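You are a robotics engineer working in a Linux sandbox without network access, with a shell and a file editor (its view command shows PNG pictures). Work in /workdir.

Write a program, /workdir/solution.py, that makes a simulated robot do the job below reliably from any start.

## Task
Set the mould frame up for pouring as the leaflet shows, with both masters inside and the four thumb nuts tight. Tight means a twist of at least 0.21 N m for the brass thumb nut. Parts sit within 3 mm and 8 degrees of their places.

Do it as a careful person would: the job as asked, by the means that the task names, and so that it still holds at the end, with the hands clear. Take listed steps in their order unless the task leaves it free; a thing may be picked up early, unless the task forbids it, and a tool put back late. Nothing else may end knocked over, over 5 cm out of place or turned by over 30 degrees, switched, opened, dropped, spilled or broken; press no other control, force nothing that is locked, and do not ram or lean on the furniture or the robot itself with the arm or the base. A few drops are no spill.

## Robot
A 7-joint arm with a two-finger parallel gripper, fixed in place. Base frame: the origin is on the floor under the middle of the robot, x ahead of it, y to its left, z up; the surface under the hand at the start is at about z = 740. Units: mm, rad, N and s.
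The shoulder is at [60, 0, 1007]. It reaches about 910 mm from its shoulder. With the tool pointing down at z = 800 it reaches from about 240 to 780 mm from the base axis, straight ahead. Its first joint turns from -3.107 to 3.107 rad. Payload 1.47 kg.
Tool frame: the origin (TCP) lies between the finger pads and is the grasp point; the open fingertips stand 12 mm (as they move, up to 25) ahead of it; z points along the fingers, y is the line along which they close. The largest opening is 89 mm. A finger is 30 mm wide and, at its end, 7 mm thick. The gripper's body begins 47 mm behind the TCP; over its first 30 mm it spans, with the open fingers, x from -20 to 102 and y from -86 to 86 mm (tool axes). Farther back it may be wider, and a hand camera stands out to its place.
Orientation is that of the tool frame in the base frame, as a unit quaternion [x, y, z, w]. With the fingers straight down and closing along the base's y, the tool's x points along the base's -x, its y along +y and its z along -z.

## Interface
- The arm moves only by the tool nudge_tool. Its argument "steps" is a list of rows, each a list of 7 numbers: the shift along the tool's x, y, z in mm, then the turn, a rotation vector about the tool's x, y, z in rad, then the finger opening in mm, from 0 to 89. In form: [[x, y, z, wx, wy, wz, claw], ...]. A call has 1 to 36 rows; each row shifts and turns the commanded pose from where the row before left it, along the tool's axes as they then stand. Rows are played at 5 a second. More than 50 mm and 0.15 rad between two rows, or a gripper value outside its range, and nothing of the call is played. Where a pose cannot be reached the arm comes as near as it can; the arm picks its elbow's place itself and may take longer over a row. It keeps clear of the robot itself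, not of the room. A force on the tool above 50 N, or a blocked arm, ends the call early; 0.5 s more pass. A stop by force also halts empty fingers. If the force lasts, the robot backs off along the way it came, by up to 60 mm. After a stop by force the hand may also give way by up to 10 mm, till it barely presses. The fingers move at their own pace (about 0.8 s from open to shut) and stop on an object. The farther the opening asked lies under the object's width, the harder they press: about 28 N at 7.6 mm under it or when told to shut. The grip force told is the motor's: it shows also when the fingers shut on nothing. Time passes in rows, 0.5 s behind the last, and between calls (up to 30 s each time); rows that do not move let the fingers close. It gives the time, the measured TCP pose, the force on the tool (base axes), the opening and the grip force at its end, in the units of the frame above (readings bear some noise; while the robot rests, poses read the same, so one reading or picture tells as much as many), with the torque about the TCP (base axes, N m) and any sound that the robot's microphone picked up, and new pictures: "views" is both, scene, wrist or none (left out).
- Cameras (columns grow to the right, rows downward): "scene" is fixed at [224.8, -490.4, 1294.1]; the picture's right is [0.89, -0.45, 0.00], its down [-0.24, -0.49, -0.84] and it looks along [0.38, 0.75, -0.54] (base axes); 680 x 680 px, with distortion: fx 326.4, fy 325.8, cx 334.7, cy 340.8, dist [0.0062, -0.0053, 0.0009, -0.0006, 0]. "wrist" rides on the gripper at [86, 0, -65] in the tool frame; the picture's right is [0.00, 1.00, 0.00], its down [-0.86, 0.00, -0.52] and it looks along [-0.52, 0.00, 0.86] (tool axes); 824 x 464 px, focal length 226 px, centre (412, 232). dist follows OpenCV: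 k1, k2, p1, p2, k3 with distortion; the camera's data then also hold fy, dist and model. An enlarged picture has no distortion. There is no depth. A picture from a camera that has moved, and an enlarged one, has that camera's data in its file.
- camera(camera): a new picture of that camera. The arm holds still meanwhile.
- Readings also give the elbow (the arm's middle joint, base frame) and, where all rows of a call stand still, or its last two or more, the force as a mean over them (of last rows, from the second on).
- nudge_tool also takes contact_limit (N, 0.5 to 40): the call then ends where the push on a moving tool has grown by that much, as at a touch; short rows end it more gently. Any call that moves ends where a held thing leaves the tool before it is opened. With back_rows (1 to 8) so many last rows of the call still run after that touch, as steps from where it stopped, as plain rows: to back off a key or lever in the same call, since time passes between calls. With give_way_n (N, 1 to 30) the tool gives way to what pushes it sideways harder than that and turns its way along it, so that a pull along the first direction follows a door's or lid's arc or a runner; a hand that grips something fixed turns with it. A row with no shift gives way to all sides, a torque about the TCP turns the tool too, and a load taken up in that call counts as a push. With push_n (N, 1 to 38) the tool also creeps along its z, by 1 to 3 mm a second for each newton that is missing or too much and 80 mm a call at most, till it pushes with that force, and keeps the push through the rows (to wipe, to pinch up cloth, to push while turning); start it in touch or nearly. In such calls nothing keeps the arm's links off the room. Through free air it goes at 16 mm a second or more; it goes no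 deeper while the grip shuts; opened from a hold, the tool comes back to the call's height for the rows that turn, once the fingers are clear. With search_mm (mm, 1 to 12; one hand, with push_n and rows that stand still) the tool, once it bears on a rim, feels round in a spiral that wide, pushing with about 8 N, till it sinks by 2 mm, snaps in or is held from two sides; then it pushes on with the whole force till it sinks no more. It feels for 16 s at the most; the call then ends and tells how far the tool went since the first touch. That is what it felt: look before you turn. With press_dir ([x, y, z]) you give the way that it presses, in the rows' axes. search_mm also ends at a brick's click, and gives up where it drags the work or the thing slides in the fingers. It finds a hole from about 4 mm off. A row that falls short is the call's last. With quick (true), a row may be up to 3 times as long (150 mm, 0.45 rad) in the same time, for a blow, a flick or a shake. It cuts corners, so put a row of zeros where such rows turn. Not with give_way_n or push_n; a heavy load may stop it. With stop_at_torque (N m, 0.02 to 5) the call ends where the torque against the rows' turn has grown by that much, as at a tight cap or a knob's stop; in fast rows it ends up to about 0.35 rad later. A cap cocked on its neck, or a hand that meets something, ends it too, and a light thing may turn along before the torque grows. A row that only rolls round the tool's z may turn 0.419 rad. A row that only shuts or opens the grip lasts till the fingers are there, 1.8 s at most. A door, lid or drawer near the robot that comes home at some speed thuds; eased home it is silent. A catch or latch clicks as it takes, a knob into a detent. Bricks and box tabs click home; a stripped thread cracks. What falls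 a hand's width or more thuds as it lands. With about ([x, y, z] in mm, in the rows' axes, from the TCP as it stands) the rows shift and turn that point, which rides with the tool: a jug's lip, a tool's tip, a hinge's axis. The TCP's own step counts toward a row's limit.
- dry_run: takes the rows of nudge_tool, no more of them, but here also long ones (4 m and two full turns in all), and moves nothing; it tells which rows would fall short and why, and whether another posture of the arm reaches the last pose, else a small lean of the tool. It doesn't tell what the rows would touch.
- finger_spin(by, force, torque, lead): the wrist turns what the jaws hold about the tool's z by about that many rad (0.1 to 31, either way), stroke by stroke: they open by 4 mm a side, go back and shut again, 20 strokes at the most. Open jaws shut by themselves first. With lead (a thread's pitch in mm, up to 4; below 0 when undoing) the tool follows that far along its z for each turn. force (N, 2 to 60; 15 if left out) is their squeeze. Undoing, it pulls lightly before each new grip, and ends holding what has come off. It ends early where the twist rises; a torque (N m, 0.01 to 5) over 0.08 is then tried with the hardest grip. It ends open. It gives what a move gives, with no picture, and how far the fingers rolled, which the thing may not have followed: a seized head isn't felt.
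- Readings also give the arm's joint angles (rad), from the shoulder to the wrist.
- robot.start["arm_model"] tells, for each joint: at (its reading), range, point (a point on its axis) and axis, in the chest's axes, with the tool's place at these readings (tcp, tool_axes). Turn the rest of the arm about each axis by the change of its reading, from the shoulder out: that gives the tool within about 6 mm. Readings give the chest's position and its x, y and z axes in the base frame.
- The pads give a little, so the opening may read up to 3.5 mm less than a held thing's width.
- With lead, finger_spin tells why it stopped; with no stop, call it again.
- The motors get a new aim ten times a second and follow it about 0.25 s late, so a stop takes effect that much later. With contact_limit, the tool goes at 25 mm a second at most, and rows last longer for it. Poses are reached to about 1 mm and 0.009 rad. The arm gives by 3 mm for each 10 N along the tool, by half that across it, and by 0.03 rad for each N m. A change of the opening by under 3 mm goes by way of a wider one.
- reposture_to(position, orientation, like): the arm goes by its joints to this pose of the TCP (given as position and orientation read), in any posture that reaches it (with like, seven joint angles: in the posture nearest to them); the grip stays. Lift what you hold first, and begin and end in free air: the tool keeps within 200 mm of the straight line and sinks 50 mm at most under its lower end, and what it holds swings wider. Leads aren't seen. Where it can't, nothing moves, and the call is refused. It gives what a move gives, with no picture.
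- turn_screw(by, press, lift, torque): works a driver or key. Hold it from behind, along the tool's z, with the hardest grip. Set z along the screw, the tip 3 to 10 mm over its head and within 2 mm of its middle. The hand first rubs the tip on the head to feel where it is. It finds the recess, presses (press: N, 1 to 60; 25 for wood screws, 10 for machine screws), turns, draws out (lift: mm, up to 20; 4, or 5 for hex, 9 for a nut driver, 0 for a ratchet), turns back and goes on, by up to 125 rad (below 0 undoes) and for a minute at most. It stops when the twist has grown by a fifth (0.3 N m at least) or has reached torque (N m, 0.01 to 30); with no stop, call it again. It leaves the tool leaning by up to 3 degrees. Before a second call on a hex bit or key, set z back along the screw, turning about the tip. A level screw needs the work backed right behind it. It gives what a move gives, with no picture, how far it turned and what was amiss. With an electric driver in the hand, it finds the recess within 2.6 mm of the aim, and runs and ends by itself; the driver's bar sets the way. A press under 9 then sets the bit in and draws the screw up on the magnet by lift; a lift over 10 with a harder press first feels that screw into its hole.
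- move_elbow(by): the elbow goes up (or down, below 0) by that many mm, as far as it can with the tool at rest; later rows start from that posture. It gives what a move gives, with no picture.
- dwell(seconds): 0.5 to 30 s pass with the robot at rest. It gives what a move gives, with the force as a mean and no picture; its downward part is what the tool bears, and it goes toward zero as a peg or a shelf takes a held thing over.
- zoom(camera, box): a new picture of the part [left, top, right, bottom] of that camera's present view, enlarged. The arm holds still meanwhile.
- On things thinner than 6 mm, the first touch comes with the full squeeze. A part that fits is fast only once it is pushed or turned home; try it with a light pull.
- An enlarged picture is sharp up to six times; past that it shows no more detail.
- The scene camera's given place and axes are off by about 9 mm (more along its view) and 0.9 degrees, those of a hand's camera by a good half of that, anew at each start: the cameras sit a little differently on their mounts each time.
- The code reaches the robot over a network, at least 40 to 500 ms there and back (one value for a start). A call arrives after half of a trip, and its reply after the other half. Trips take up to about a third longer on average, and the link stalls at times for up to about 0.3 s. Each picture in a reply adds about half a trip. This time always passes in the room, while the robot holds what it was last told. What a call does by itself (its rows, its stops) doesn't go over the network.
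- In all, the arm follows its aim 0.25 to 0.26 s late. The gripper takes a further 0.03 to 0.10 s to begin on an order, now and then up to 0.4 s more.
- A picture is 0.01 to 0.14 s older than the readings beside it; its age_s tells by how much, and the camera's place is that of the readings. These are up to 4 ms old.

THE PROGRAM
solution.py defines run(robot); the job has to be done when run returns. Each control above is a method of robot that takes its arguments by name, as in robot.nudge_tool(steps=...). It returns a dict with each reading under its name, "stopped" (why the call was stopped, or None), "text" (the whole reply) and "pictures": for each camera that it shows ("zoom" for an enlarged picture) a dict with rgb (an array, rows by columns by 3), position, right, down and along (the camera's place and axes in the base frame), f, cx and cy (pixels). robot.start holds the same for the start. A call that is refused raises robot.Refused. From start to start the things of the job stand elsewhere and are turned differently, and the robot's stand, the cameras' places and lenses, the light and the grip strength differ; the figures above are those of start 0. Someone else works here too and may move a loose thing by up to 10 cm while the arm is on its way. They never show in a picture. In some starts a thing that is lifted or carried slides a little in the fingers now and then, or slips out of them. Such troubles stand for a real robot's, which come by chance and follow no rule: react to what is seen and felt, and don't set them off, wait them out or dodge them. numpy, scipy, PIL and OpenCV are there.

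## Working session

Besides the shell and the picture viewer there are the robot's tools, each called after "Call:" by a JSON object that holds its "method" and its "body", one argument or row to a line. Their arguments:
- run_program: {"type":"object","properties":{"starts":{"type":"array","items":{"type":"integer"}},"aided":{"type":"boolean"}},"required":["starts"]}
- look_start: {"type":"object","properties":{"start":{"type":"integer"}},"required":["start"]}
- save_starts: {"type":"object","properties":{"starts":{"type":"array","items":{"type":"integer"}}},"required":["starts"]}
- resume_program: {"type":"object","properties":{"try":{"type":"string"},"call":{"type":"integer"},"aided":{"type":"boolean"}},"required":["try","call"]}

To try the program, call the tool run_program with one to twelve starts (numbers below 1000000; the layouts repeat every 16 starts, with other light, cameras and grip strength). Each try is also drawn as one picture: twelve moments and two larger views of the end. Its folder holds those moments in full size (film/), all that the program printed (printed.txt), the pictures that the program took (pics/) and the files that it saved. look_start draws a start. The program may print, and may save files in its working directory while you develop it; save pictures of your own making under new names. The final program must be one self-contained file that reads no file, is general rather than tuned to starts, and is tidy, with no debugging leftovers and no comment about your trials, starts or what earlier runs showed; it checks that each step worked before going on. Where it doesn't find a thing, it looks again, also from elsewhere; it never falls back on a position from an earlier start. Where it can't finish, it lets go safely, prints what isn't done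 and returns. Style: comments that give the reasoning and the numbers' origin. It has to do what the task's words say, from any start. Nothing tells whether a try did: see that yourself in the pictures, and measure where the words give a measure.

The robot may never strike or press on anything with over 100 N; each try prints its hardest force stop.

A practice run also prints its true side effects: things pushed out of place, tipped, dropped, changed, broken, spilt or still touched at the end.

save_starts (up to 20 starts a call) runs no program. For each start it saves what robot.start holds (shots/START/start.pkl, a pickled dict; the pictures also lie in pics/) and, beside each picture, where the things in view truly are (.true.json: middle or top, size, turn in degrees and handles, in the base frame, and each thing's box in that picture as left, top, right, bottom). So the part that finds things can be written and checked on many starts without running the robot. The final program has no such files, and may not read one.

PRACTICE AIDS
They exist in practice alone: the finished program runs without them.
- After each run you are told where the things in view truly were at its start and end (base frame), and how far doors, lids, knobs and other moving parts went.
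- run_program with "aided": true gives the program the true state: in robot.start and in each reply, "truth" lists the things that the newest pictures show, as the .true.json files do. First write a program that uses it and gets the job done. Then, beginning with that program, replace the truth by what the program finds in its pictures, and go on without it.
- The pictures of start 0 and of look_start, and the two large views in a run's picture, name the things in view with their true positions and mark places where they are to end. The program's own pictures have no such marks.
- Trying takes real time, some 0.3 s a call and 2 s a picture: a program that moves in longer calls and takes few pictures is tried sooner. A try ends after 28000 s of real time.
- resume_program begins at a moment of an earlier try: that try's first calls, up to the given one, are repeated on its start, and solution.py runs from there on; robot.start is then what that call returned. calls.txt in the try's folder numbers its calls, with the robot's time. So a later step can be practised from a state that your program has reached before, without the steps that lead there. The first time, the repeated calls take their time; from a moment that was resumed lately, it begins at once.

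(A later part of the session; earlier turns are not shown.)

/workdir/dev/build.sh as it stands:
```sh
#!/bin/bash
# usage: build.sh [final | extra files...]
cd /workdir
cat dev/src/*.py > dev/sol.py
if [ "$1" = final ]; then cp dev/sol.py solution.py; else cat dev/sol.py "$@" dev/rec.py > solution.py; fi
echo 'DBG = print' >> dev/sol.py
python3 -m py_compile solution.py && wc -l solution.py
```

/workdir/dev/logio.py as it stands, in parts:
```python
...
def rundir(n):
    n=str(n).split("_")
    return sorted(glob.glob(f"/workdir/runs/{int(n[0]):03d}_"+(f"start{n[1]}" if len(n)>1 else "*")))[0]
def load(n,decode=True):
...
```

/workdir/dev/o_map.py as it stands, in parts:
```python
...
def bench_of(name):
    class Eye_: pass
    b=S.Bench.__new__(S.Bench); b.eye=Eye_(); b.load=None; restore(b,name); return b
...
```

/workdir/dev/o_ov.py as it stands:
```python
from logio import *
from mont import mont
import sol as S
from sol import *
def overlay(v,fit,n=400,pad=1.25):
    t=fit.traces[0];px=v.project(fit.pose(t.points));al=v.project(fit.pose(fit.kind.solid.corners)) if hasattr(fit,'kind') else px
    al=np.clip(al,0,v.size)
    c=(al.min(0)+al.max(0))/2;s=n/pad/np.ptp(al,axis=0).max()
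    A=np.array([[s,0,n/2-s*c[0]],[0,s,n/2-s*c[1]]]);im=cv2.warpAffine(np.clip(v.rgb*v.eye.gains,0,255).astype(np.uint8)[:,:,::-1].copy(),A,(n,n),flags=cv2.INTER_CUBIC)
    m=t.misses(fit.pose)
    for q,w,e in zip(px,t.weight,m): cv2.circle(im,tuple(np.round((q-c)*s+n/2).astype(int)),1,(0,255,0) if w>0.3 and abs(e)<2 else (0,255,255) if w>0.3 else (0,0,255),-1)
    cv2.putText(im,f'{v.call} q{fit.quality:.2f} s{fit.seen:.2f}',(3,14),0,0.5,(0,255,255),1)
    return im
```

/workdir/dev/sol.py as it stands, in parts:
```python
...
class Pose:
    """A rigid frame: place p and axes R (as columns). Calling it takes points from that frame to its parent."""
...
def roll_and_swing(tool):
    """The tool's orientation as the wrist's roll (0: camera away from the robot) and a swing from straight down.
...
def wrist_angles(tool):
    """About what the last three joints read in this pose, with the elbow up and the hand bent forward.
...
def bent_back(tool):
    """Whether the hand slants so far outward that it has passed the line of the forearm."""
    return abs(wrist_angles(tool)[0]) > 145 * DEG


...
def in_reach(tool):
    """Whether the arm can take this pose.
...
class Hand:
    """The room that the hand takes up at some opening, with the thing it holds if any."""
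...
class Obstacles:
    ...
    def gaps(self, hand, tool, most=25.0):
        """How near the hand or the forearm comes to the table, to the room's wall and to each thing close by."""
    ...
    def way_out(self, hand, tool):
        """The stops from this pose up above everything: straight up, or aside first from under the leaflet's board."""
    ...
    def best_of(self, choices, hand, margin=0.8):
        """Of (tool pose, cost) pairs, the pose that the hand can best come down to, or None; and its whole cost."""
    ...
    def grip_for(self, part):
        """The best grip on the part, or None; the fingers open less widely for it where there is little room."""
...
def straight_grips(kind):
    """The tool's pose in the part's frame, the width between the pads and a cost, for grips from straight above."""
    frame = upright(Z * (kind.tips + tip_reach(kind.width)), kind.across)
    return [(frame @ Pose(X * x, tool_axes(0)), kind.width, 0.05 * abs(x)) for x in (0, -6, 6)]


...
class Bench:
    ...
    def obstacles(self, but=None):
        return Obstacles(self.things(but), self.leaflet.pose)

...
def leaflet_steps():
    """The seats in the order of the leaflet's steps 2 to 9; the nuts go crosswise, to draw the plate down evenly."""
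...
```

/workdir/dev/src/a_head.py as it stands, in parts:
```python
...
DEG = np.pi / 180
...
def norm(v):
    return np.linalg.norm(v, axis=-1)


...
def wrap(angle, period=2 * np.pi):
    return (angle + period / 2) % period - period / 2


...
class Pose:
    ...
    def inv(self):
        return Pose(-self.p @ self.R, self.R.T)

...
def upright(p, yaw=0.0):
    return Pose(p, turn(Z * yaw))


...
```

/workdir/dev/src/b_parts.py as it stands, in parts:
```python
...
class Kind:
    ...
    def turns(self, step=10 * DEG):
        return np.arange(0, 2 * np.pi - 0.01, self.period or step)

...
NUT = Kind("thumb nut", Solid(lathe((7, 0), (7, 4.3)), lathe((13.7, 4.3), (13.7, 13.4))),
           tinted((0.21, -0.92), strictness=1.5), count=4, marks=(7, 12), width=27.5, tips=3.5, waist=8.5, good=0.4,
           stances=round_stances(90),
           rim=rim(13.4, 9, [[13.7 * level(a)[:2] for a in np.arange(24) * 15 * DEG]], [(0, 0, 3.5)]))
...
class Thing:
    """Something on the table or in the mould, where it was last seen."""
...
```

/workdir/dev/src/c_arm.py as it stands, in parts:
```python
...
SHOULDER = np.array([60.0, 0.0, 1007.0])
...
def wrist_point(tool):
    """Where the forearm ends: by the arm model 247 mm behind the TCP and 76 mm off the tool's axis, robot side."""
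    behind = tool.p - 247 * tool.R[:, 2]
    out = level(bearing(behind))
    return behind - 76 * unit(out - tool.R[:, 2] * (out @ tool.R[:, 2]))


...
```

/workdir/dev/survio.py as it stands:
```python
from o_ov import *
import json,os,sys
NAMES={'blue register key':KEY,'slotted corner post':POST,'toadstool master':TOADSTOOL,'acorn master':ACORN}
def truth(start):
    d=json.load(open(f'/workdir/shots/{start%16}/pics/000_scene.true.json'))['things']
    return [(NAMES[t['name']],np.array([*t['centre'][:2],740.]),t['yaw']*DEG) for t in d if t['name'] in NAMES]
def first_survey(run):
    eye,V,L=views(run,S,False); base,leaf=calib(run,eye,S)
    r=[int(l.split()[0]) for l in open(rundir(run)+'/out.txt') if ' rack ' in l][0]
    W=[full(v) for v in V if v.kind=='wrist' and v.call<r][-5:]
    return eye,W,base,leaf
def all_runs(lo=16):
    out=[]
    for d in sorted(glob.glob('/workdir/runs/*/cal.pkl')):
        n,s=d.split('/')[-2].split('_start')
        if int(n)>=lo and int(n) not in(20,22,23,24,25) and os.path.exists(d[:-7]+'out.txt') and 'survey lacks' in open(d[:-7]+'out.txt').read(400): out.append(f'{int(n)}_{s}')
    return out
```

```bash
cd /workdir && cat dev/src/i_work.py
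```

```text
# ---------------------------------------------------------------------------------------------------------------------
# Picking up and fitting
# ---------------------------------------------------------------------------------------------------------------------

PITCH = 1.0  # the rods are M6
THREAD = 6.0  # how high over the plate a nut rests on the start of the thread
TIGHT = 0.3  # N m; the task asks for 0.21, and the wrist's reading has 0.02 of noise


class Seat:
    """A part's place in the mould frame. depth is how far the part sinks from its first possible touch till home."""

    def __init__(self, kind, spot, height, depth, yaw=0.0):
        self.kind, self.pose, self.depth = kind, upright((*spot, height), yaw), depth
        self.part = None  # what has been put there
        self.tool = None  # the tool's pose, in the mould frame, that brings it home
        self.felt_home = False
        self.rolled = 0.0  # how far a nut has been spun
        self.done = False


def leaflet_steps():
    """The seats in the order of the leaflet's steps 2 to 9; the nuts go crosswise, to draw the plate down evenly."""
    return [*[Seat(KEY, hole, SEAT, 8) for hole in KEY_HOLES],
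            Seat(ACORN, (24, 0), SEAT, 8), Seat(TOADSTOOL, (-22, 0), SEAT, 8),
            *[Seat(POST, rod, SEAT, ROD_TOP - SEAT) for rod in RODS],
            *[Seat(SHORT_WALL, (x, 0), SEAT, 60, np.pi / 2) for x in (-65, 65)],
            *[Seat(LONG_WALL, (0, y), SEAT, 60) for y in (-50, 50)],
            Seat(PLATE, (0, 0), PLATE_SEAT, ROD_TOP - PLATE_SEAT),
            *[Seat(NUT, RODS[i], PLATE_TOP, ROD_TOP - PLATE_TOP) for i in (0, 3, 1, 2)],
            Seat(FUNNEL, (0, 0), PLATE_TOP - 19, 19)]


def squared(hold, kind):
    """A part's pose in the tool frame once the flat pads have centred it and pressed it square."""
    by_its_ends = abs(hold.R[1, 2]) > 0.7
    axis = unit(hold.R[:, 2] * (Y if by_its_ends else 1 - Y))
    pose = hold.turned(np.cross(hold.R[:, 2], axis), hold(kind.solid.middle if by_its_ends else Z * kind.waist))
    if kind.period and not by_its_ends:
        pose = pose @ Pose(R=turn(Z * wrap(heading(pose.R[1]), np.pi / 2)))
    return pose.shifted(-Y * pose(kind.solid.middle))


class Fitter:
    """Does the job, seat by seat."""

    def __init__(self, robot):
        self.arm = Arm(robot)
        self.bench = Bench(self.arm)
        self.seats = leaflet_steps()

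    def approach(self, part):
        """Brings the open hand just above the part for a last look; returns the grip on it as it is seen there."""
        arm, bench, kind = self.arm, self.bench, part.kind
        for wanted in (kind.good + 0.15, kind.good):
            grip = self.make_room(part)
            part.pose = bench.last = grip.pose
            bench.come_over(grip.tool, grip.opening)
            arm.move(min(Hand(grip.opening).raised(grip.tool, part.top + 8), arm.tool, key=lambda pose: pose.p[2]), 25)
            fit = bench.refit(part, (2, 2, 0, 0, 0, 0.04 * bool(kind.period or part.pose.lean > 0.5)))
            DBG(kind.name, part.middle.round(), 'seen', (fit.pose.p - part.pose.p).round(1), round(fit.quality, 2), round(fit.seen, 2), 'w', grip.width, grip.opening, 'tilt', round(180 - (grip.pose.inv() @ grip.tool).lean / DEG), round(180 - grip.tool.lean / DEG), 'gap', bench.obstacles(part).gaps(Hand(grip.opening), grip.tool)[1:].min().round(1))
            bench.loose.remove(part)  # from here on it is either in the hand or has to be looked for anew
            if fit.quality > wanted:
                return grip._replace(pose=fit.pose, tool=fit.pose @ grip.pose.inv() @ grip.tool)
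            found = bench.examine(kind, part.middle)
            if not found:
                break
            part.pose = found[0].pose
            bench.loose.append(part)
        raise Trouble(f"the {kind.name} is not where it was")

    def make_room(self, part):
        """Sets the nearest other parts aside till the hand can get at this one; returns the grip."""
        bench = self.bench
        gaps = {other: other.distances(part.skin).min() for other in bench.loose if other.width and other is not part}
        neighbours = sorted((other for other in gaps if gaps[other] < 45), key=gaps.get)
        while not (grip := bench.obstacles(part).grip_for(part)):
            while neighbours and not bench.obstacles(neighbours[0]).grip_for(neighbours[0]):
                neighbours.pop(0)
            if not neighbours:
                raise Trouble(f"the hand can't get at the {part.kind.name}")
            DBG('   MAKES ROOM', neighbours[0].kind.name)
            self.pick(neighbours.pop(0))
            self.set_down(clear_of=part)
        return grip

    def pick(self, part):
        """Takes the part and lifts it a little."""
        arm, bench, kind = self.arm, self.bench, part.kind
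        grip = self.approach(part)
        if arm.move(grip.tool, 5, contact_limit=4) and norm(arm.tool.p - grip.tool.p) > 2.5:
            raise Trouble(f"the hand touched something on its way down to the {kind.name}")
        arm.settle(grip.tool, 0.6, 0.7, 0.01, 2)
        arm.grip(grip.width - 9)
        DBG('   width', arm.width, arm.force.round(1), (arm.tool.p - grip.tool.p).round(1), arm.reply['grasp_force'], arm.angles.round(1))
        if abs(arm.width - grip.width) > 3:
            arm.grip(grip.opening)
            raise Trouble(f"the fingers did not close on the {kind.name}")
        part.pose, part.width = squared(arm.tool.inv() @ grip.pose, kind), grip.width
        bench.load = part
        arm.move(arm.tool.shifted(20 * Z), 7)
        bench.check_hold()

    def check_load(self):
        """Looks how the part sits in the fingers: as it was taken, or slid down."""
        load, arm = self.bench.load, self.arm
        held = Thing(load.kind, arm.tool @ load.pose)
        view = self.bench.eye.look(np.r_[held.surroundings, held.surroundings - 8 * Z])
        self.bench.check_hold()
        guess, axes = view.hand @ load.pose, turn(Z * (heading(view.hand.R[:, 1]) - np.pi / 2))
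        pivot, roll = view.hand(Z * 17), 0.003 * bool(load.kind.period)
        firm = Fit(load.kind, [view], guess, (0.5, 0.3, 0.2, 0.003, 0.005, roll), axes, pivot)
        slid = Fit(load.kind, [view], guess.shifted(-3 * Z), (0.7, 0.3, 4, 0.003, 0.02, roll), axes, pivot)
        # One picture tells the height only to about 1.4 mm, so a slide has to fit clearly better.
        fit = slid if slid.quality > firm.quality + 0.06 and abs(slid.pose.p[2] - guess.p[2]) > 1.4 else firm
        DBG('   hold', *[(axes.T @ (f.pose.p - guess.p)).round(2) for f in (firm, slid)], (turn_vector(slid.pose.R @ guess.R.T) @ axes * 1e3).round()[1], round(firm.quality, 2), round(slid.quality, 2), 'SLID' * (fit is slid))
        load.pose = view.hand.inv() @ fit.pose

    def let_go(self):
        """Opens the fingers just enough to clear the part, as there is little room in the mould."""
        part, self.bench.load = self.bench.load, None
        part.pose = self.bench.last = self.arm.tool @ part.pose
        self.arm.grip(part.width + 6)
        return part

    def set_down(self, clear_of=None):
        """Sets the part in the fingers down on a free spot, as nearly upright as its grip allows; returns it."""
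        arm, bench, load = self.arm, self.bench, self.bench.load
        pose, stand = bench.rest_for_load(clear_of)
        bench.travel(Hand(arm.width, load).raised(pose @ load.pose.inv()))
        if stand and stand.kind is RACK:
            fit = bench.refit(stand, (1.5, 1.5, 0, 0, 0, 0.015))
            DBG('   rack', (fit.pose.p - stand.pose.p).round(1), round(wrap(fit.pose.yaw - stand.pose.yaw), 3), round(fit.quality, 2), round(fit.seen, 2))
            if fit.quality > RACK.good:
                pose, stand.pose = fit.pose @ stand.pose.inv() @ pose, fit.pose
            self.check_load()
            goal, depth = pose @ load.pose.inv(), RACK.height - RACK_FLOOR
            self.touch_down(goal, depth)
            self.find_hole(goal, depth)
            self.push_home(goal)
        else:
            self.check_load()
            goal = Hand(arm.width).raised(pose @ load.pose.inv(), TABLE)
            self.touch_down(goal, 0)
        DBG('   set down', round(pose.lean / DEG), arm.tool(load.middle).round(1), (arm.tool.p - goal.p).round(1), round(180 - goal.lean / DEG), bool(arm.reply['stopped']), arm.angles.round(1))
        bench.check_hold()
        pose = pose.shifted(self.short_of(goal) * (1, 1, 0))
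        self.let_go()
        bench.loose.append(Thing(load.kind, pose, stray=True))
        return bench.loose[-1]

    def fetch(self, kind):
        """Gets a part of this kind into a straight grip; only the funnel has room to go in from a slanting one."""
        bench = self.bench
        if bench.load and bench.load.kind is not kind:
            self.set_down()
        if not bench.load:
            parts = [thing for thing in bench.loose if thing.kind is kind]
            if not parts:
                raise Trouble(f"no {kind.name} is to be seen")
            # One that has dropped may be in the way; of the rest, the near ones make room for the far.
            self.pick(min(parts, key=lambda part: (not part.stray, norm(part.middle - SHOULDER))))
        for _ in range(6):
            if np.pi - bench.load.pose.lean < (1.1 if kind is FUNNEL else 0.1):
                return
            self.pick(self.set_down())
        raise Trouble(f"the {kind.name} can't be stood upright")

    def place(self, seat):
        """Brings the part in the fingers into its seat; a nut is left on the start of its thread."""
        arm, bench, load, kind = self.arm, self.bench, self.bench.load, seat.kind
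        tools = [bench.base.pose @ seat.pose @ upright(Z * 3, yaw) @ load.pose.inv() for yaw in kind.turns()]
        if kind is NUT:  # the strokes that spin it need the wrist far from its stops
            tools = [tool for tool in tools if 0.5 < roll_and_swing(tool)[0] < 1.4]
        tool, _ = bench.obstacles().best_of([(tool, 0) for tool in tools], Hand(kind.width + 6))
        if tool is None:
            raise Trouble(f"the hand has no room to fit the {kind.name}")
        spot = bench.base.pose.inv() @ tool.shifted(-Z * 3) @ load.pose
        bench.travel(Hand(arm.width, load).raised(tool))
        view = bench.check_base()
        self.check_load()
        goal = bench.base.pose @ spot @ load.pose.inv()
        if kind is NUT:  # the mould is followed by its plate by now, which has 1 mm of play on the rods
            fit = Fit(ROD_TIP, [view], bench.base.pose @ spot, (0.8, 0.8, 0, 0, 0, 0))
            DBG('   rod', (fit.pose.p - bench.base.pose(spot.p)).round(2), round(fit.quality, 2), round(fit.seen, 2))
            goal = goal.shifted((fit.pose.p - bench.base.pose(spot.p)) * (fit.quality > 0.6))
        self.touch_down(goal, seat.depth)
        if kind is NUT:
            self.start_nut(goal)
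            seat.felt_home, seat.rolled, bench.load = False, 0.0, None
        else:  # one that slipped out just now may well have dropped into place
            self.find_hole(goal, seat.depth)
            seat.felt_home = self.push_home(goal)
            self.let_go()
        seat.part, seat.tool, load.pose = load, bench.base.pose.inv() @ goal, bench.base.pose @ spot
        bench.fitted.append(load)

    def foot(self, goal):
        """The point, in the tool frame, on which the part in the fingers stands when the tool is at this goal."""
        load, up = self.bench.load, goal.R[2]
        return load.middle + up * ((load.skin - load.middle) @ up).min()

    def short_of(self, goal):
        """Where the foot of the part in the fingers is, from where the goal puts it."""
        return self.arm.tool(self.foot(goal)) - goal(self.foot(goal))

    def sidestep(self, goal, k):
        """Slides the part, under a light push, to the k-th point of a spiral that covers the ground evenly.

        The base is loose and slides at 3 to 5 N, so the robot's own search, which pushes with 8 N, would drag it.
        """
        tool = self.arm.tool
        shift = (level(2.4 * k) * 0.33 * np.sqrt(k) - self.short_of(goal)) * (1, 1, 0)
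        self.arm.play([tool.shifted(shift * s) for s in (0.35, 0.7, 1)], push_n=2.5, press_dir=(-tool.R[2]).tolist())

    def ease(self):
        """Pushes lightly and gives way sideways, so that a chamfer can lead the part in."""
        tool = self.arm.tool
        self.arm.play([tool] * 8, push_n=4, give_way_n=1, press_dir=(-tool.R[2]).tolist())

    def touch_down(self, goal, rim):
        """Lowers the part till it lands on the rim of its place, rim mm over the goal, or has just passed that."""
        arm = self.arm
        arm.move(goal.shifted(Z * (rim + 15)), 20)
        if self.bench.holds() and not arm.move(goal.shifted(Z * (rim + 3)), 3, contact_limit=4):
            arm.settle(goal.shifted(Z * (rim + 3)), 0.5, 1, 0.007, 3, point=self.foot(goal))
            arm.move(arm.tool.shifted(-7 * Z), 1.2, contact_limit=3)
        DBG('   first', self.short_of(goal).round(1))

    def find_hole(self, goal, rim):
        """Feels round on the rim till the part sinks in; 30 steps reach 1.8 mm out, twice what the aim is ever off."""
        for k in range(30):
            if self.short_of(goal)[2] < rim - 1.7 or not self.bench.holds():
                DBG('   touch', k, self.short_of(goal).round(1))
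                return
            self.sidestep(goal, k)
        DBG('   touch', self.short_of(goal).round(1))
        raise Trouble(f"the {self.bench.load.kind.name} finds no way into its place")

    def push_home(self, goal):
        """Pushes the part down, working it loose where it catches; tells if it got all the way.

        One that has slid in the fingers is home sooner, so a no still has to be checked.
        """
        arm = self.arm
        for k in range(9):
            if not self.bench.holds():
                break
            if k > 1 and k % 2:
                self.sidestep(goal, k - 3)
            elif k > 1:
                self.ease()
            height = self.short_of(goal)[2]
            arm.move(arm.tool.shifted(-Z * (height - 0.2)), 4 if height > 12 else 1.5, contact_limit=8)
            DBG('   down', self.short_of(goal).round(1), arm.force.round(), bool(arm.reply['stopped']))
            if self.short_of(goal)[2] < 1 + 0.1 * k:
                return self.bench.holds()
        return False

    def start_nut(self, goal):
        """Works the nut over the rod's chamfered tip; from there it slides down to the start of the thread."""
        for k in range(0, 40, 3):
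            self.bench.check_hold()
            self.ease()
            DBG('   eased', self.short_of(goal).round(1), self.arm.force.round(1))
            if self.short_of(goal)[2] < THREAD + 3.5:  # on the chamfer it stands 4.4 mm and more above the thread
                self.ease()
                DBG('   eased', self.short_of(goal).round(1), self.arm.force.round(1), round((np.pi - self.arm.tool.lean) * 1e3))
                self.bench.check_hold()
                if self.short_of(goal)[2] < THREAD - 2.5:  # it has gone down beside the rod
                    break
                return
            self.sidestep(goal, k)
        raise Trouble("the thumb nut has not gone on its rod")

    def tighten(self, seat):
        """Spins the nut down its thread till the twist is reached. That takes three calls; more mean that it slips."""
        arm, bench = self.arm, self.bench
        if norm(arm.tool.p - bench.base.pose(seat.tool.p)) > 15:
            bench.travel(Hand(NUT.width + 12).raised(bench.base.pose @ seat.tool), NUT.width + 12)
            bench.check_base()
            arm.move((bench.base.pose @ seat.tool).shifted(Z * self.thread_left(seat)), 4, contact_limit=4)
        for torque in (TIGHT,) * 4 + (TIGHT - 0.05,) * 2:
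            why = arm.call("finger_spin", by=31, lead=PITCH, torque=torque)
            arm.claw = arm.width
            seat.rolled += arm.reply["fingers rolled"]
            DBG('   spun', round(seat.rolled, 1), arm.reply['strokes'], (arm.tool.p - bench.base.pose(seat.tool.p)).round(1), np.round(arm.reply['joint angles'], 1), why)
            if why and "torque asked" in why:
                seat.felt_home = self.thread_left(seat) < 1
                return
            height = bench.base.pose(seat.tool.p)[2] + self.thread_left(seat)
            arm.move(Pose(np.r_[arm.tool.p[:2], height], tool_axes(arm.tool.yaw)))
            arm.unwind(-1, -0.7)
            arm.lift_elbow()
        raise Trouble("the thumb nut does not come tight")

    @staticmethod
    def thread_left(seat):
        return max(0, THREAD - PITCH * seat.rolled / (2 * np.pi))

    def feel_top(self, part):
        """Presses lightly on a fitted part with the fingertips; tells how much higher it stands than it should."""
        arm, kind, hand = self.arm, part.kind, Hand(part.kind.straddle)
        top = part.pose(Z * (kind.height + tip_reach(kind.straddle)))
        tool, _ = self.bench.obstacles(part).best_of(
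            [(Pose(top, tool_axes(part.pose.yaw + kind.across + yaw)), 0) for yaw in kind.turns()], hand)
        if tool is None:
            raise Trouble(f"the hand has no room to feel the {kind.name}")
        self.bench.travel(hand.raised(tool, CRUISE + 20), kind.straddle)
        if not arm.move(tool.shifted(Z * 6), 4, contact_limit=4):
            arm.move(tool.shifted(-Z * 5), 1.2, contact_limit=4)
        DBG('   felt top', (arm.tool.p - top).round(1), arm.force.round(1), bool(arm.reply['stopped']))
        return arm.tool.p[2] - top[2]

    def check_seated(self, seat):
        """Looks, and in doubt feels, whether the part is all the way down; if not, it is taken out again."""
        bench, part, kind = self.bench, seat.part, seat.kind
        view = bench.check_base(bench.look_down_on(bench.base.pose(Z * 50), 190, 85))
        cant = 0.02 * (kind is PLATE)
        fit = bench.refit(part, (0.6, 0.6, 3 if seat.felt_home else 6, cant, cant, 0.02 * bool(kind.period)), view)
        seen, high = fit.quality > kind.good, (fit.pose(kind.solid.corners) - part.pose(kind.solid.corners))[:, 2].max()
        DBG('   sits', (fit.pose.p - part.pose.p).round(2), round(high, 1), round(fit.quality, 2), round(fit.seen, 2))
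        # The picture tells the height of the plate's corners to 0.5 mm, but that of a small part only to 2 mm.
        if kind is PLATE:
            home = seen and high < 1.3
        elif seen and seat.felt_home and high < 3.5:
            home = True
        else:
            high = self.feel_top(part) if seen or seat.felt_home else -np.inf
            home = abs(high) < 2
        if home:
            return
        if kind is not NUT:  # a nut that is tight too high up can't be pulled off
            seat.part = None
            bench.fitted.remove(part)
            if seen and high > 0:
                part.pose = upright(fit.pose.p, fit.pose.yaw) if kind is PLATE else part.pose.shifted(Z * high)
                part.stray = True
                bench.loose.append(part)
                self.pick(part)
        raise Trouble(f"the {kind.name} does not sit in its place")

    def recover(self, afresh):
        """After a trouble: a part that is still held gets another try, unless afresh; else all is looked for anew."""
        if afresh and self.bench.holds():
            self.set_down()
        if not self.bench.holds():
            if self.bench.load:
                self.let_go()
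            self.bench.survey()
            DUMP(self)

    def fill(self, seat, attempts=7):
        for attempt in range(attempts):
            try:
                if attempt or not self.bench.loose:
                    self.recover(afresh=attempt % 3 == 0)
                if not seat.part:
                    self.fetch(seat.kind)
                    self.place(seat)
                if seat.kind is NUT and not seat.felt_home:
                    self.tighten(seat)
                self.check_seated(seat)
                seat.done = True
                DUMP(self)
                return
            except Trouble:
                DBG('TROUBLE', _sys.exc_info()[1], '|', (self.arm.reply['stopped'] or '')[:40], self.arm.width)
                if attempt == attempts - 1:
                    raise

    def work(self):
        if not any(self.bench.study_base(self.bench.find_base()) for _ in range(3)):
            raise Trouble("the camera could not be calibrated on the mould frame")
        for seat in self.seats:
            self.fill(seat)

    def stand_clear(self):
        """Puts down what is still held, and lifts the hand well away from the mould."""
        bench = self.bench
        if bench.holds():
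            self.set_down()
        if bench.leaflet:
            bench.load = None
            bench.rise()
            bench.park()


def run(robot):
    fitter = Fitter(robot)
    for phase in (fitter.work, fitter.stand_clear):
        try:
            phase()
        except Trouble as trouble:
            print(f"Stopped: {trouble}.")
    left = [seat.kind.name for seat in fitter.seats if not seat.done]
    print("Not fitted: " + ", ".join(left) + "." if left else "The mould frame is set up for pouring.")
```

```bash
cd /workdir/dev && ls && cat o_j.py && cat o_plan.py && cat logio.py && cat rec.py && cat t_drop.py
```

```text
ba.py
build.sh
cal8.pkl
ed.py
fitio.py
geo1.py
lib0.py
logio.py
mont.py
o_acr.py
o_cal.py
o_col.py
o_err.py
o_exam.py
o_flat.py
o_j.py
o_leaf.py
o_log.py
o_map.py
o_ov.py
o_pic.py
o_plan.py
o_post.py
o_prof.py
o_stock.py
o_sur.py
o_tmp.py
o_top.py
rec.py
sol.py
src
src_r26
src_r29
survio.py
t_data.py
t_drop.py
t_job.py
t_nut.py
t_prof.py
t_start.py
t_state.py
t_sur.py
t_tip.py
t_tmp.py
tr.sh
import sys; from logio import *
for run in sys.argv[1:]:
    L=load(run,False); J=np.array([r['joint angles'] for _,_,r in L if 'joint angles' in r]); I=[i for i,(_,_,r) in enumerate(L) if 'joint angles' in r]
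    F=np.array([np.linalg.norm(r['force']) for _,_,r in L if 'force' in r])
    print(run,len(L),'max|j|',abs(J).max(0),'j3>1.5:',[I[k] for k in np.nonzero(abs(J[:,2])>1.5)[0][[0,-1]]] if (abs(J[:,2])>1.5).any() else '', 'elbow lifts',sum(n=='move_elbow' for n,_,_ in L),'F',F.max().round(),[ (i,r['heard']) for i,(_,_,r) in enumerate(L) if r.get('heard')][:4])
from survio import *
from o_map import bench_of
import time
for run in sys.argv[1:]:
    b=bench_of(rundir(run).split('/')[-1]+'/cal.pkl'); out=[]; t0=time.time()
    for seat in leaflet_steps():
        part=min([t for t in b.loose if t.kind is seat.kind],key=lambda t:norm(t.middle-SHOULDER))
        ob=b.obstacles(part)
        try:
            g,tool,op=ob.grip_for(part); gap=ob.gaps(Hand(op),tool)[1:].min()
            if tool.lean<3.1 or gap<4: out.append(f"{part.kind.name[-4:]} t{180-tool.lean/DEG:.0f} h{wrap(tool.yaw-b.leaflet.pose.yaw)/DEG:.0f} gap{gap:.1f} w{norm(wrist_point(tool)-SHOULDER):.0f} op{op:.0f} n{len(ob.way_out(Hand(op),tool))};")
        except Trouble as e: out.append(str(e))
        b.loose.remove(part)
    print(run,*out,round(time.time()-t0),flush=True)
import pickle,cv2,glob,numpy as np
from scipy.spatial.transform import Rotation as Rot
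np.set_printoptions(precision=2,suppress=True,linewidth=200)
def rundir(n):
    n=str(n).split("_")
    return sorted(glob.glob(f"/workdir/runs/{int(n[0]):03d}_"+(f"start{n[1]}" if len(n)>1 else "*")))[0]
def load(n,decode=True):
    f=open(rundir(n)+'/log.pkl','rb');L=[]
    while True:
        try: e=pickle.load(f)
        except (EOFError,pickle.UnpicklingError): break
        if decode:
            for v in e[2].get('pictures',{}).values(): dec(v)
        L.append(e)
    return L
def dec(v):
    if 'rgb' not in v: v['rgb']=cv2.imdecode(v['jpg'],1)[:,:,::-1].copy()
    return v
def views(run,S,decode=True):
    """rebuild Views from a log with module S; returns eye, list of (kind, View, index), log"""
    L=load(run,decode)
    class Rb: start=L[0][2]
    dec(L[0][2]['pictures']['wrist'])
    arm=S.Arm(Rb);eye=S.Eye(arm);V=[]
    for i,(n,kw,r) in enumerate(L[1:],1):
        if 'position' in r: arm.note(r)
        for k,p in r.get('pictures',{}).items():
            if k=='wrist' or kw.get('camera')=='wrist':
                if 'rgb' not in p: p['rgb']=L[0][2]['pictures']['wrist']['rgb']
                v=eye.view(p);v.kind=k;v.call=i;v.truth=r.get('truth');v.jpg=p['jpg'];V.append(v)
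    return eye,V,L
def full(v):
    v.rgb=cv2.imdecode(v.jpg,1)[:,:,::-1].copy();return v
def bgr(v): return v.rgb[:,:,::-1].copy()
def calib(run,eye,S):
    import os
    f=rundir(run)+'/cal.pkl'
    c=pickle.load(open(f,'rb')) if os.path.exists(f) else pickle.load(open('/workdir/dev/cal8.pkl','rb'))[int(run.split('_')[1])]
    eye.mount=S.Pose(c[0],c[1]);eye.gains=c[6]
    return S.upright(c[2],c[3]),S.upright(c[4],c[5])

# ---- development recorder (not part of the final program) ----
import pickle as _pk, traceback as _tb, sys as _sys
class _Rec:
    def __init__(s, robot):
        s._r = robot; s.start = robot.start; s.Refused = robot.Refused
        s._f = open('log.pkl', 'wb'); s._n = 0
        if 'scene' not in (s.start.get('pictures') or {}):
            s.start = dict(robot.dwell(seconds=0.5)); s.start['pictures'] = robot.camera(camera='wrist')['pictures']; s._n = 2
        s._put('start', {}, s.start)
    def _put(s, name, kw, r):
        q = dict(r)
        q['pictures'] = {k: {**{a: b for a, b in v.items() if a != 'rgb'}, 'jpg': cv2.imencode('.jpg', v['rgb'][:, :, ::-1], [cv2.IMWRITE_JPEG_QUALITY, 96, cv2.IMWRITE_JPEG_SAMPLING_FACTOR, cv2.IMWRITE_JPEG_SAMPLING_FACTOR_444])[1]} for k, v in (r.get('pictures') or {}).items()}
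        _pk.dump((name, kw, q), s._f); s._f.flush()
    def __getattr__(s, name):
        def call(**kw):
            r = getattr(s._r, name)(**kw); s._n += 1; s._put(name, kw, r); return r
        return call
_R = []
def DBG(*a, **k): print(f'{_R[0]._n:4d}' if _R else '', *a, **k)
def DUMP(w):
    b = w.bench; e = b.eye; done = [i for i, s in enumerate(w.seats) if s.done]
    _pk.dump((e.mount.p,e.mount.R,b.base.pose.p,b.base.pose.yaw,b.leaflet.pose.p,b.leaflet.pose.yaw,e.gains,[(t.kind.name,t.pose.p,t.pose.R) for t in b.loose],[(t.kind.name,t.pose.p,t.pose.R) for t in b.fitted],e.offset,done),open(f'state{_R[0]._n}.pkl' if done else 'cal.pkl','wb'))
    DBG('state', len(done), 't', w.arm.reply['t'])
def EXAMINED(b, kind, views, spot, half, things):
    names = {id(v): n for n, v in globals().items() if isinstance(v, Kind)}
    _pk.dump(dict(kind=names[id(kind)], calls=[v.call for v in views], spot=spot, half=half, last=b.last and (b.last.p, b.last.R), things=[(names[id(t.kind)], t.pose.p, t.pose.R) for t in things]), open(f'exam{_R[0]._n}.pkl', 'wb'))
_look = Eye.look
def _look2(s, *a, **k):
    v = _look(s, *a, **k); v.call = _R[0]._n; return v
Eye.look = _look2
_fit = Fit.__init__; _ff = []
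def _fit2(s, kind, views, guess, spread, axes=np.eye(3), pivot=None, hiders=(), shifts=None):
    import sys
    _fit(s, kind, views, guess, spread, axes, pivot, hiders, shifts)
    names = {id(v): n for n, v in globals().items() if isinstance(v, Kind)}; names.update({id(v.solid): n for n, v in globals().items() if isinstance(v, Kind)})
    if not _ff: _ff.append(open('fits.pkl', 'wb'))
    _pk.dump(dict(by=sys._getframe(1).f_code.co_name, kind=names.get(id(kind)), calls=[getattr(v, 'call', 0) for v in views], guess=(guess.p, guess.R), spread=spread, axes=axes, pivot=pivot,
                  hiders=[(names.get(id(h)), p.p, p.R) for h, p in hiders], shifts=shifts, pose=(s.pose.p, s.pose.R), quality=s.quality, seen=s.seen), _ff[0]); _ff[0].flush()
Fit.__init__ = _fit2
_run = run
def run(robot):
    import sys
    np.set_printoptions(suppress=True, linewidth=200)
    out = sys.stdout; sys.stdout = open('out.txt', 'w', buffering=1)
    try: _R.append(_Rec(robot)); _run(_R[0])
    except Exception: _tb.print_exc(file=sys.stdout); print(_tb.format_exc()[-150:], file=out)
    finally: sys.stdout = out; print(*[l for l in open('out.txt') if l.startswith(('Stopped', 'The mould'))], sum('TROUBLE' in l for l in open('out.txt')), 'troubles')

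# ---- test harness: lets parts fall on purpose, to practise the recovery ----
_ODDS = {'blue key': .3, 'acorn master': .5, 'toadstool master': .5, 'corner post': .3, 'short wall': .5, 'long wall': .5, 'top plate': .6, 'thumb nut': .7, 'funnel': .7}
_D = dict(rng=None, calls=None, arm=None)
_pick0, _play0, _fill0 = Fitter.pick, Arm.play, Fitter.fill
def _pick1(s, part):
    if _D['rng'] is None: _D['rng'] = np.random.default_rng(int(abs(s.bench.eye.mount.p.sum()) * 1000))
    _D['calls'] = None
    fresh = not part.stray
    _pick0(s, part)
    if fresh and _D['rng'].random() < _ODDS[part.kind.name]:
        _D['calls'], _D['w'] = _D['rng'].choice(3, p=[.3, .35, .35]), s
def _play1(s, way, **o):
    if _D['calls'] is not None and len(way) >= 2 and _D['w'].bench.load and 'push_n' not in o:
        _D['calls'] -= 1
        if _D['calls'] < 0:
            _D['calls'] = None
            k = int(_D['rng'].integers(0, len(way))); load = _D['w'].bench.load
            way = (way + [way[-1]] * 3)[:k + 3]; rows = []
            for i, (a, b) in enumerate(zip([s.tool] + way, way)):
                st = a.inv() @ b
                rows.append([round(float(v), 5) for v in (*st.p, *turn_vector(st.R), load.kind.width + 4 if i >= k else s.claw)])
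            s.call('nudge_tool', steps=rows[:36]); s.grip(s.claw)
            DBG('DROPPED', load.kind.name, 'from', way[k](load.middle).round(), 'in mould frame', _D['w'].bench.base.pose.inv()(way[k](load.middle)).round())
            s.reply = dict(s.reply, stopped='harness: the held thing left the tool')
            return s.reply['stopped']
    return _play0(s, way, **o)
def _fill1(s, seat):
    if seat.kind is NUT and sum(t.kind is NUT and t.done for t in s.seats) >= 2: return
    try: _fill0(s, seat, 3)
    except Trouble as t:
        DBG('GAVE UP', seat.kind.name, t); _D['lost'] = _D.get('lost', 0) + 1
        if _D['lost'] > 1 or seat.kind in (POST, PLATE): raise
        if s.bench.holds(): s.arm.grip(60); s.bench.load = None
        if seat.kind in s.bench.lacking():
            seat.kind.count -= 1
Fitter.pick, Arm.play, Fitter.fill = _pick1, _play1, _fill1
```

```bash
cd /workdir/dev && cat o_map.py && cat o_exam.py && cat t_state.py && cat tr.sh && cat ed.py; ls ../runs | tail -30; df -h /workdir | tail -1
```

```text
from o_ov import *
import sys
exec(open('/workdir/dev/t_state.py').read())
class B: pass
def bench_of(name):
    class Eye_: pass
    b=S.Bench.__new__(S.Bench); b.eye=Eye_(); b.load=None; restore(b,name); return b
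def draw(b,extra=(),n=700):
    im=np.full((n,n,3),255,np.uint8); s=n/1100
    def px(p): return np.stack([(550-p[...,1])*s,(1050-p[...,0])*s],-1).astype(np.int32)
    for t in b.things():
        for pc in t.kind.solid.pieces: cv2.polylines(im,[cv2.convexHull(px(t.pose(pc)))],True,(0,0,0) if t not in b.fitted else (0,130,0),1)
        cv2.putText(im,t.kind.name.split()[-1][:4] if 'master' not in t.kind.name else t.kind.name[:4],tuple(int(v) for v in px(t.pose.p)+(5,-5)),0,0.35,(200,0,0),1)
    for pts in extra:
        for q in px(pts): cv2.circle(im,tuple(int(v) for v in q),1,(0,0,255),-1)
    cv2.circle(im,tuple(int(v) for v in px(SHOULDER)),5,(0,0,255),-1)
    return im
if __name__=='__main__':
    ims=[]
    for a in sys.argv[1:]:
        run,_,st=a.partition(':'); b=bench_of(rundir(run).split('/')[-1]+'/'+(st or 'cal')+'.pkl')
        print(a,'base in leaflet',b.leaflet.pose.inv()(b.base.pose.p),'leaf',b.leaflet.pose.p,b.leaflet.pose.yaw/DEG,'base yaw',b.base.pose.yaw/DEG)
        ims.append(draw(b))
    mont(ims,'/tmp/m.png',2)
"""o_exam.py run_start[:call,...] ... : replays examine() fits, draws the overlays; -v verbose"""
import sys,glob,time; from fitio import *
def exams(a):
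    run,_,idx=a.partition(':'); R=Run(run)
    for c in ([int(i) for i in idx.split(',')] if idx else sorted(int(f.split('exam')[-1][:-4]) for f in glob.glob(rundir(run)+'/exam*.pkl'))):
        e=pickle.load(open(rundir(run)+f'/exam{c}.pkl','rb'))
        yield run,c,getattr(S,e['kind']),[R.view(k) for k in e['calls']],e['spot'],e['half'],[Thing(getattr(S,n),Pose(p,Q)) for n,p,Q in e['things']]
def draw(v,fit,k,spot,half,n):
    al=np.clip(v.project(spot+box(half*.8,half*.8,(0,30))) if fit is None else v.project(fit.pose(fit.kind.solid.corners)),0,v.size)
    c=(al.min(0)+al.max(0))/2;s=n/(1 if fit is None else 1.6)/np.ptp(al,axis=0).max()
    im=cv2.warpAffine(np.clip(v.rgb*v.eye.gains,0,255).astype(np.uint8)[:,:,::-1].copy(),np.array([[s,0,n/2-s*c[0]],[0,s,n/2-s*c[1]]]),(n,n),flags=cv2.INTER_AREA)
    if fit:
        t=fit.traces[k]
        for q,w,e in list(zip(v.project(fit.pose(t.points)),t.weight,t.misses(fit.pose)))[::2]: cv2.circle(im,tuple(np.round((q-c)*s+n/2).astype(int)),1,(0,255,0) if w>0.3 and abs(e)<2 else (0,255,255) if w>0.3 else (0,0,255),-1)
    return im
if __name__=='__main__':
    if '-v' not in sys.argv: S.DBG=lambda *a:None
    ims=[]
    for a in [a for a in sys.argv[1:] if a[0]!='-']:
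        for run,c,kind,V,spot,half,things in exams(a):
            t=time.time(); fit=None if '-raw' in sys.argv else S.fit_fallen(kind,V,spot,half,things)
            print(run,c,kind.name,fit and (fit.pose(kind.solid.middle).round(1),round(fit.pose.lean/DEG),round(fit.quality,2),round(fit.seen,2)),round(time.time()-t),'s')
            for k,v in enumerate(V):
                im=draw(v,fit,k,spot,half,300); cv2.putText(im,f'{run}:{c} '+(f'q{fit.quality:.2f}' if fit else ''),(3,14),0,0.5,(0,255,255),1); ims.append(im)
    mont(ims,'/tmp/m.png',4)
def dump(b, name='cal.pkl'):
    import pickle; e=b.eye
    pickle.dump((e.mount.p,e.mount.R,b.base.pose.p,b.base.pose.yaw,b.leaflet.pose.p,b.leaflet.pose.yaw,e.gains,[(t.kind.name,t.pose.p,t.pose.R) for t in b.loose],[(t.kind.name,t.pose.p,t.pose.R) for t in b.fitted],e.offset),open(name,'wb'))
def restore(b, name):
    import pickle; c=pickle.load(open('/workdir/runs/'+name,'rb')); K={k.name:k for k in globals().values() if isinstance(k,Kind)}
    b.eye.mount=Pose(c[0],c[1]); b.base=Thing(BASE,upright(c[2],c[3])); b.leaflet=Thing(LEAFLET,upright(c[4],c[5])); b.eye.gains=c[6]
    b.loose,b.fitted=[[Thing(K[n],Pose(p,R)) for n,p,R in l] for l in c[7:9]]
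    b.stood=[t.pose.p for t in b.loose]+[b.leaflet.pose((-250,s,0)) for s in (-300,300)]
    if len(c)>9: b.eye.offsets=[c[9]]*30
def brief(arm):
    r=arm.reply
    return ' | '.join(l for l in r['text'].split('\n') if not l.startswith(('chest','elbow','joint','orient','grasp_f')))
def carry_on(robot, name):
    import pickle
    w=Fitter(robot); restore(w.bench,name); c=pickle.load(open('/workdir/runs/'+name,'rb'))
    for i in (c[10] if len(c)>10 else []): w.seats[i].done=True
    return w
def finish(w, n=99):
    for seat in [s for s in w.seats if not s.done][:n]: w.fill(seat)
#!/bin/bash
# tr.sh run [start] [before] [maxlines]
for d in $(printf "/workdir/runs/%03d_start" $1)${2:-*}; do
echo "== ${d##*start}"; grep -E '^ *[0-9]+ ' $d/out.txt | grep -v -E '^ *[0-9]* (state|rack)' | grep --no-group-separator -B${3:-0} -E 'DROPPED|GAVE UP|TROUBLE|SLID|felt top|examined|lost|relaxed|lacks \[.[a-z]' | head -${4:-25} | cut -c1-150; done
def sub(p,*pairs):
    p='/workdir/dev/'+p; s=open(p).read()
    for a,b in pairs:
        assert s.count(a)==1,(p,a,s.count(a))
        s=s.replace(a,b)
    open(p,'w').write(s)
def between(p,a,b,new):
    p='/workdir/dev/'+p; s=open(p).read(); assert s.count(a)==1,(p,a,s.count(a))
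    i=s.index(a); j=s.index(b,i+1) if b else len(s)
    open(p,'w').write(s[:i]+new+s[j:])
021_start12
021_start15
021_start9
022_start11
023_start12
024_start12
025_start12
026_start16
026_start17
026_start18
026_start19
026_start20
026_start21
026_start22
026_start23
026_start26
027_start14
028_start30
028_start32
028_start34
028_start35
028_start39
029_start1
029_start12
029_start14
029_start2
029_start4
029_start9
030_start9
031_start9
/dev/vda        252G  4.6G   77G   6% /
```

```bash
cd /workdir/dev && ./build.sh && cat > o_tmp.py <<'E'
from logio import *
import sol as S
from sol import *
rows=[]
for run in ['28_32','28_35','28_39','29_14','29_4','29_9','31_9','26_17','26_21']:
    L=load(run,False)
    for n,kw,r in L:
        if 'joint angles' in r:
            J=np.array(r['joint angles']); t=Pose(r['position'],Rot.from_quat(r['orientation']).as_matrix())
            if abs(J[2])<0.4:
                rows.append([*J[4:],*wrist_angles(t),-roll_and_swing(t)[0],bent_back(t),np.pi-t.lean, in_reach(t)])
A=np.array(rows); print(len(A))
f=A[(A[:,1]>0.15)&(A[:,7]==0)]
for lo,hi in ((0,.1),(.1,.5),(.5,1.3)):
    g=f[(f[:,8]>=lo)&(f[:,8]<hi)]
    print(lo,hi,len(g),'err j5 j6 j7 | -roll:',[np.percentile(abs(g[:,i]-g[:,k]),[50,95,100]).round(2) for i,k in ((0,3),(1,4),(2,5),(2,6))])
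g=A[A[:,1]<0]; print('j6<0',len(g),'pred back',g[:,7].mean(),'reach',g[:,9].mean()); print(g[::max(1,len(g)//12)])
g=f[abs(f[:,0])>0.7]; print(g[::max(1,len(g)//10)])
E
OMP_NUM_THREADS=1 timeout 500 python3 o_tmp.py
```

```text
2128 solution.py
2700
0 0.1 2117 err j5 j6 j7 | -roll: [array([0.05, 0.19, 0.32]), array([0.  , 0.01, 0.03]), array([0.03, 0.13, 0.22]), array([0.03, 0.13, 0.23])]
0.1 0.5 429 err j5 j6 j7 | -roll: [array([0.06, 0.26, 0.42]), array([0.01, 0.03, 0.08]), array([0.05, 0.17, 0.33]), array([0.15, 0.4 , 0.68])]
0.5 1.3 143 err j5 j6 j7 | -roll: [array([0.26, 0.64, 0.66]), array([0.08, 0.19, 0.21]), array([0.28, 0.61, 0.62]), array([0.78, 1.02, 1.05])]
j6<0 7 pred back 1.0 reach 0.42857142857142855
[[-0.06 -0.12  0.05 -3.11  0.13  3.11 -0.    1.    0.49  0.  ]
 [-0.06 -0.16  0.05 -3.12  0.16  3.12 -0.    1.    0.49  0.  ]
 [-0.06 -0.17  0.05 -3.14  0.17  3.13 -0.    1.    0.49  0.  ]
 [-0.08 -0.18  0.06  3.11  0.18 -3.11 -0.    1.    0.49  0.  ]
 [ 0.02 -0.55 -0.02 -3.14  0.55  3.14 -0.    1.    1.18  1.  ]
 [ 0.02 -0.56 -0.03  3.14  0.56 -3.14 -0.    1.    1.18  1.  ]
 [ 0.06 -0.55 -0.05 -3.14  0.55  3.15  0.    1.    1.18  1.  ]]
[[ 0.73  1.14 -2.34  0.7   1.12 -2.43 -1.57  0.    0.69  1.  ]
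 [ 0.95  0.25 -1.49  1.47  0.4  -1.99 -0.5   0.    0.63  1.  ]
 [ 0.8   0.45 -1.25  1.01  0.49 -1.48 -0.51  0.    0.63  1.  ]
 [ 0.97  0.16 -1.55  1.62  0.35 -2.16 -0.53  0.    0.63  1.  ]
 [ 0.76  0.39 -1.22  0.98  0.43 -1.48 -0.53  0.    0.63  1.  ]
 [ 0.73  0.45 -1.21  0.96  0.5  -1.45 -0.53  0.    0.63  1.  ]
 [ 0.94  0.23 -1.5   1.49  0.41 -2.02 -0.51  0.    0.63  1.  ]
 [ 0.92  0.21 -1.49  1.52  0.4  -2.04 -0.51  0.    0.63  1.  ]
 [ 0.75  0.49  2.02  0.54  0.41  2.08  2.62  0.    0.38  1.  ]
 [ 0.73  1.28  0.92  0.64  1.22  0.92  1.52  0.    0.64  1.  ]
 [-0.74  1.46 -0.73 -0.66  1.39 -0.7  -1.39  0.    0.79  1.  ]]
```

```bash
cd /workdir/dev && cat survio.py | head -30 && cat > o_plan.py <<'E'
from survio import *
from o_map import bench_of
import time
for run in sys.argv[1:]:
    b=bench_of(rundir(run).split('/')[-1]+'/cal.pkl'); out=[]; t0=time.time()
    for seat in leaflet_steps():
        c=[t for t in b.loose if t.kind is seat.kind]
        if not c: out.append('none '+seat.kind.name); continue
        part=min(c,key=lambda t:norm(t.middle-SHOULDER))
        ob=b.obstacles(part)
        g=ob.grip_for(part)
        if g:
            tool,op=g.tool,g.opening; gap=ob.gaps(Hand(op),tool)[1:].min()
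            if tool.lean<3.1 or gap<4: out.append(f"{part.kind.name[-4:]} t{180-tool.lean/DEG:.0f} h{wrap(tool.yaw-b.leaflet.pose.yaw)/DEG:.0f} gap{gap:.1f} w{norm(wrist_point(tool)-SHOULDER):.0f} op{op:.0f} n{len(ob.way_out(Hand(op),tool))} B{bent_back(tool):d};")
        else: out.append('NO GRIP '+part.kind.name)
        b.loose.remove(part)
        kind=seat.kind; hold=straight_grips(kind)[0][0].inv()
        tools = [b.base.pose @ seat.pose @ upright(Z * 3, yaw) @ hold.inv() for yaw in kind.turns()]
        if kind is NUT: tools = [tool for tool in tools if 0.5 < roll_and_swing(tool)[0] < 1.4]
        if b.obstacles().best_of([(tool, 0) for tool in tools], Hand(kind.width + 6))[0] is None: out.append('NO PLACE '+kind.name)
        b.fitted.append(Thing(kind,b.base.pose@seat.pose))
    print(run,*out,round(time.time()-t0),flush=True)
E
ls -d ../runs/*/cal.pkl | awk -F/ '{print $3}' | tr '\n' ' '
```

```text
from o_ov import *
import json,os,sys
NAMES={'blue register key':KEY,'slotted corner post':POST,'toadstool master':TOADSTOOL,'acorn master':ACORN}
def truth(start):
    d=json.load(open(f'/workdir/shots/{start%16}/pics/000_scene.true.json'))['things']
    return [(NAMES[t['name']],np.array([*t['centre'][:2],740.]),t['yaw']*DEG) for t in d if t['name'] in NAMES]
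def first_survey(run):
    eye,V,L=views(run,S,False); base,leaf=calib(run,eye,S)
    r=[int(l.split()[0]) for l in open(rundir(run)+'/out.txt') if ' rack ' in l][0]
    W=[full(v) for v in V if v.kind=='wrist' and v.call<r][-5:]
    return eye,W,base,leaf
def all_runs(lo=16):
    out=[]
    for d in sorted(glob.glob('/workdir/runs/*/cal.pkl')):
        n,s=d.split('/')[-2].split('_start')
        if int(n)>=lo and int(n) not in(20,22,23,24,25) and os.path.exists(d[:-7]+'out.txt') and 'survey lacks' in open(d[:-7]+'out.txt').read(400): out.append(f'{int(n)}_{s}')
    return out
009_start1 010_start0 010_start5 011_start4 012_start4 016_start0 016_start1 016_start2 017_start3 017_start5 017_start6 017_start7 018_start10 018_start11 018_start8 018_start9 019_start12 019_start13 019_start14 019_start15 021_start11 021_start12 021_start15 021_start9 024_start12 025_start12 026_start16 026_start17 026_start18 026_start19 026_start20 026_start21 026_start22 026_start23 026_start26 028_start32 028_start34 028_start35 028_start39 029_start1 029_start12 029_start14 029_start2 029_start4 029_start9 
```

```bash
cd /workdir/dev && export OMP_NUM_THREADS=1 && (timeout 550 python3 o_plan.py 26_16 26_17 26_18 26_19 26_20 26_21 26_22 28_39 > /tmp/a.txt 2>&1 & timeout 550 python3 o_plan.py 18_8 21_9 26_26 21_11 21_12 19_13 19_14 21_15 29_14 > /tmp/b.txt 2>&1; wait); cat /tmp/a.txt /tmp/b.txt
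```

```text
26_16  key t12 h-39 gap25.0 w605 op28 n1 B0; 6
26_17 5
26_18  nut t20 h-180 gap5.1 w596 op42 n1 B0; 9
26_19  nut t20 h-174 gap4.2 w594 op42 n3 B0; nnel t12 h141 gap12.3 w635 op54 n1 B0; 9
26_20 nnel t0 h50 gap2.6 w553 op54 n3 B0; 5
26_21 post t45 h-14 gap19.7 w632 op36 n1 B0; 6
26_22 4
28_39 post t28 h52 gap25.0 w623 op36 n1 B0;  nut t12 h52 gap4.7 w628 op42 n3 B0; 7
18_8  key t0 h-105 gap3.5 w590 op28 n1 B0;  nut t12 h33 gap25.0 w629 op42 n1 B0;  nut t12 h-27 gap25.0 w609 op42 n1 B0; 8
21_9 4
26_26  key t12 h-87 gap6.9 w637 op28 n3 B0; 11
21_11 4
21_12  nut t12 h-138 gap6.7 w618 op42 n1 B0; nnel t20 h141 gap8.8 w635 op54 n1 B0; 11
19_13  nut t12 h-162 gap25.0 w638 op42 n1 B0; 5
19_14  key t68 h10 gap3.6 w643 op28 n3 B0;  nut t45 h-20 gap25.0 w634 op42 n1 B0; nnel t28 h37 gap6.9 w638 op54 n1 B0; 13
21_15  key t0 h-84 gap3.7 w546 op28 n1 B0;  key t12 h-81 gap11.1 w617 op28 n1 B0; 19
29_14  key t68 h10 gap4.0 w643 op28 n3 B0; none blue key  nut t45 h-20 gap25.0 w635 op42 n1 B0; nnel t28 h34 gap4.8 w638 op54 n1 B0; 14
```

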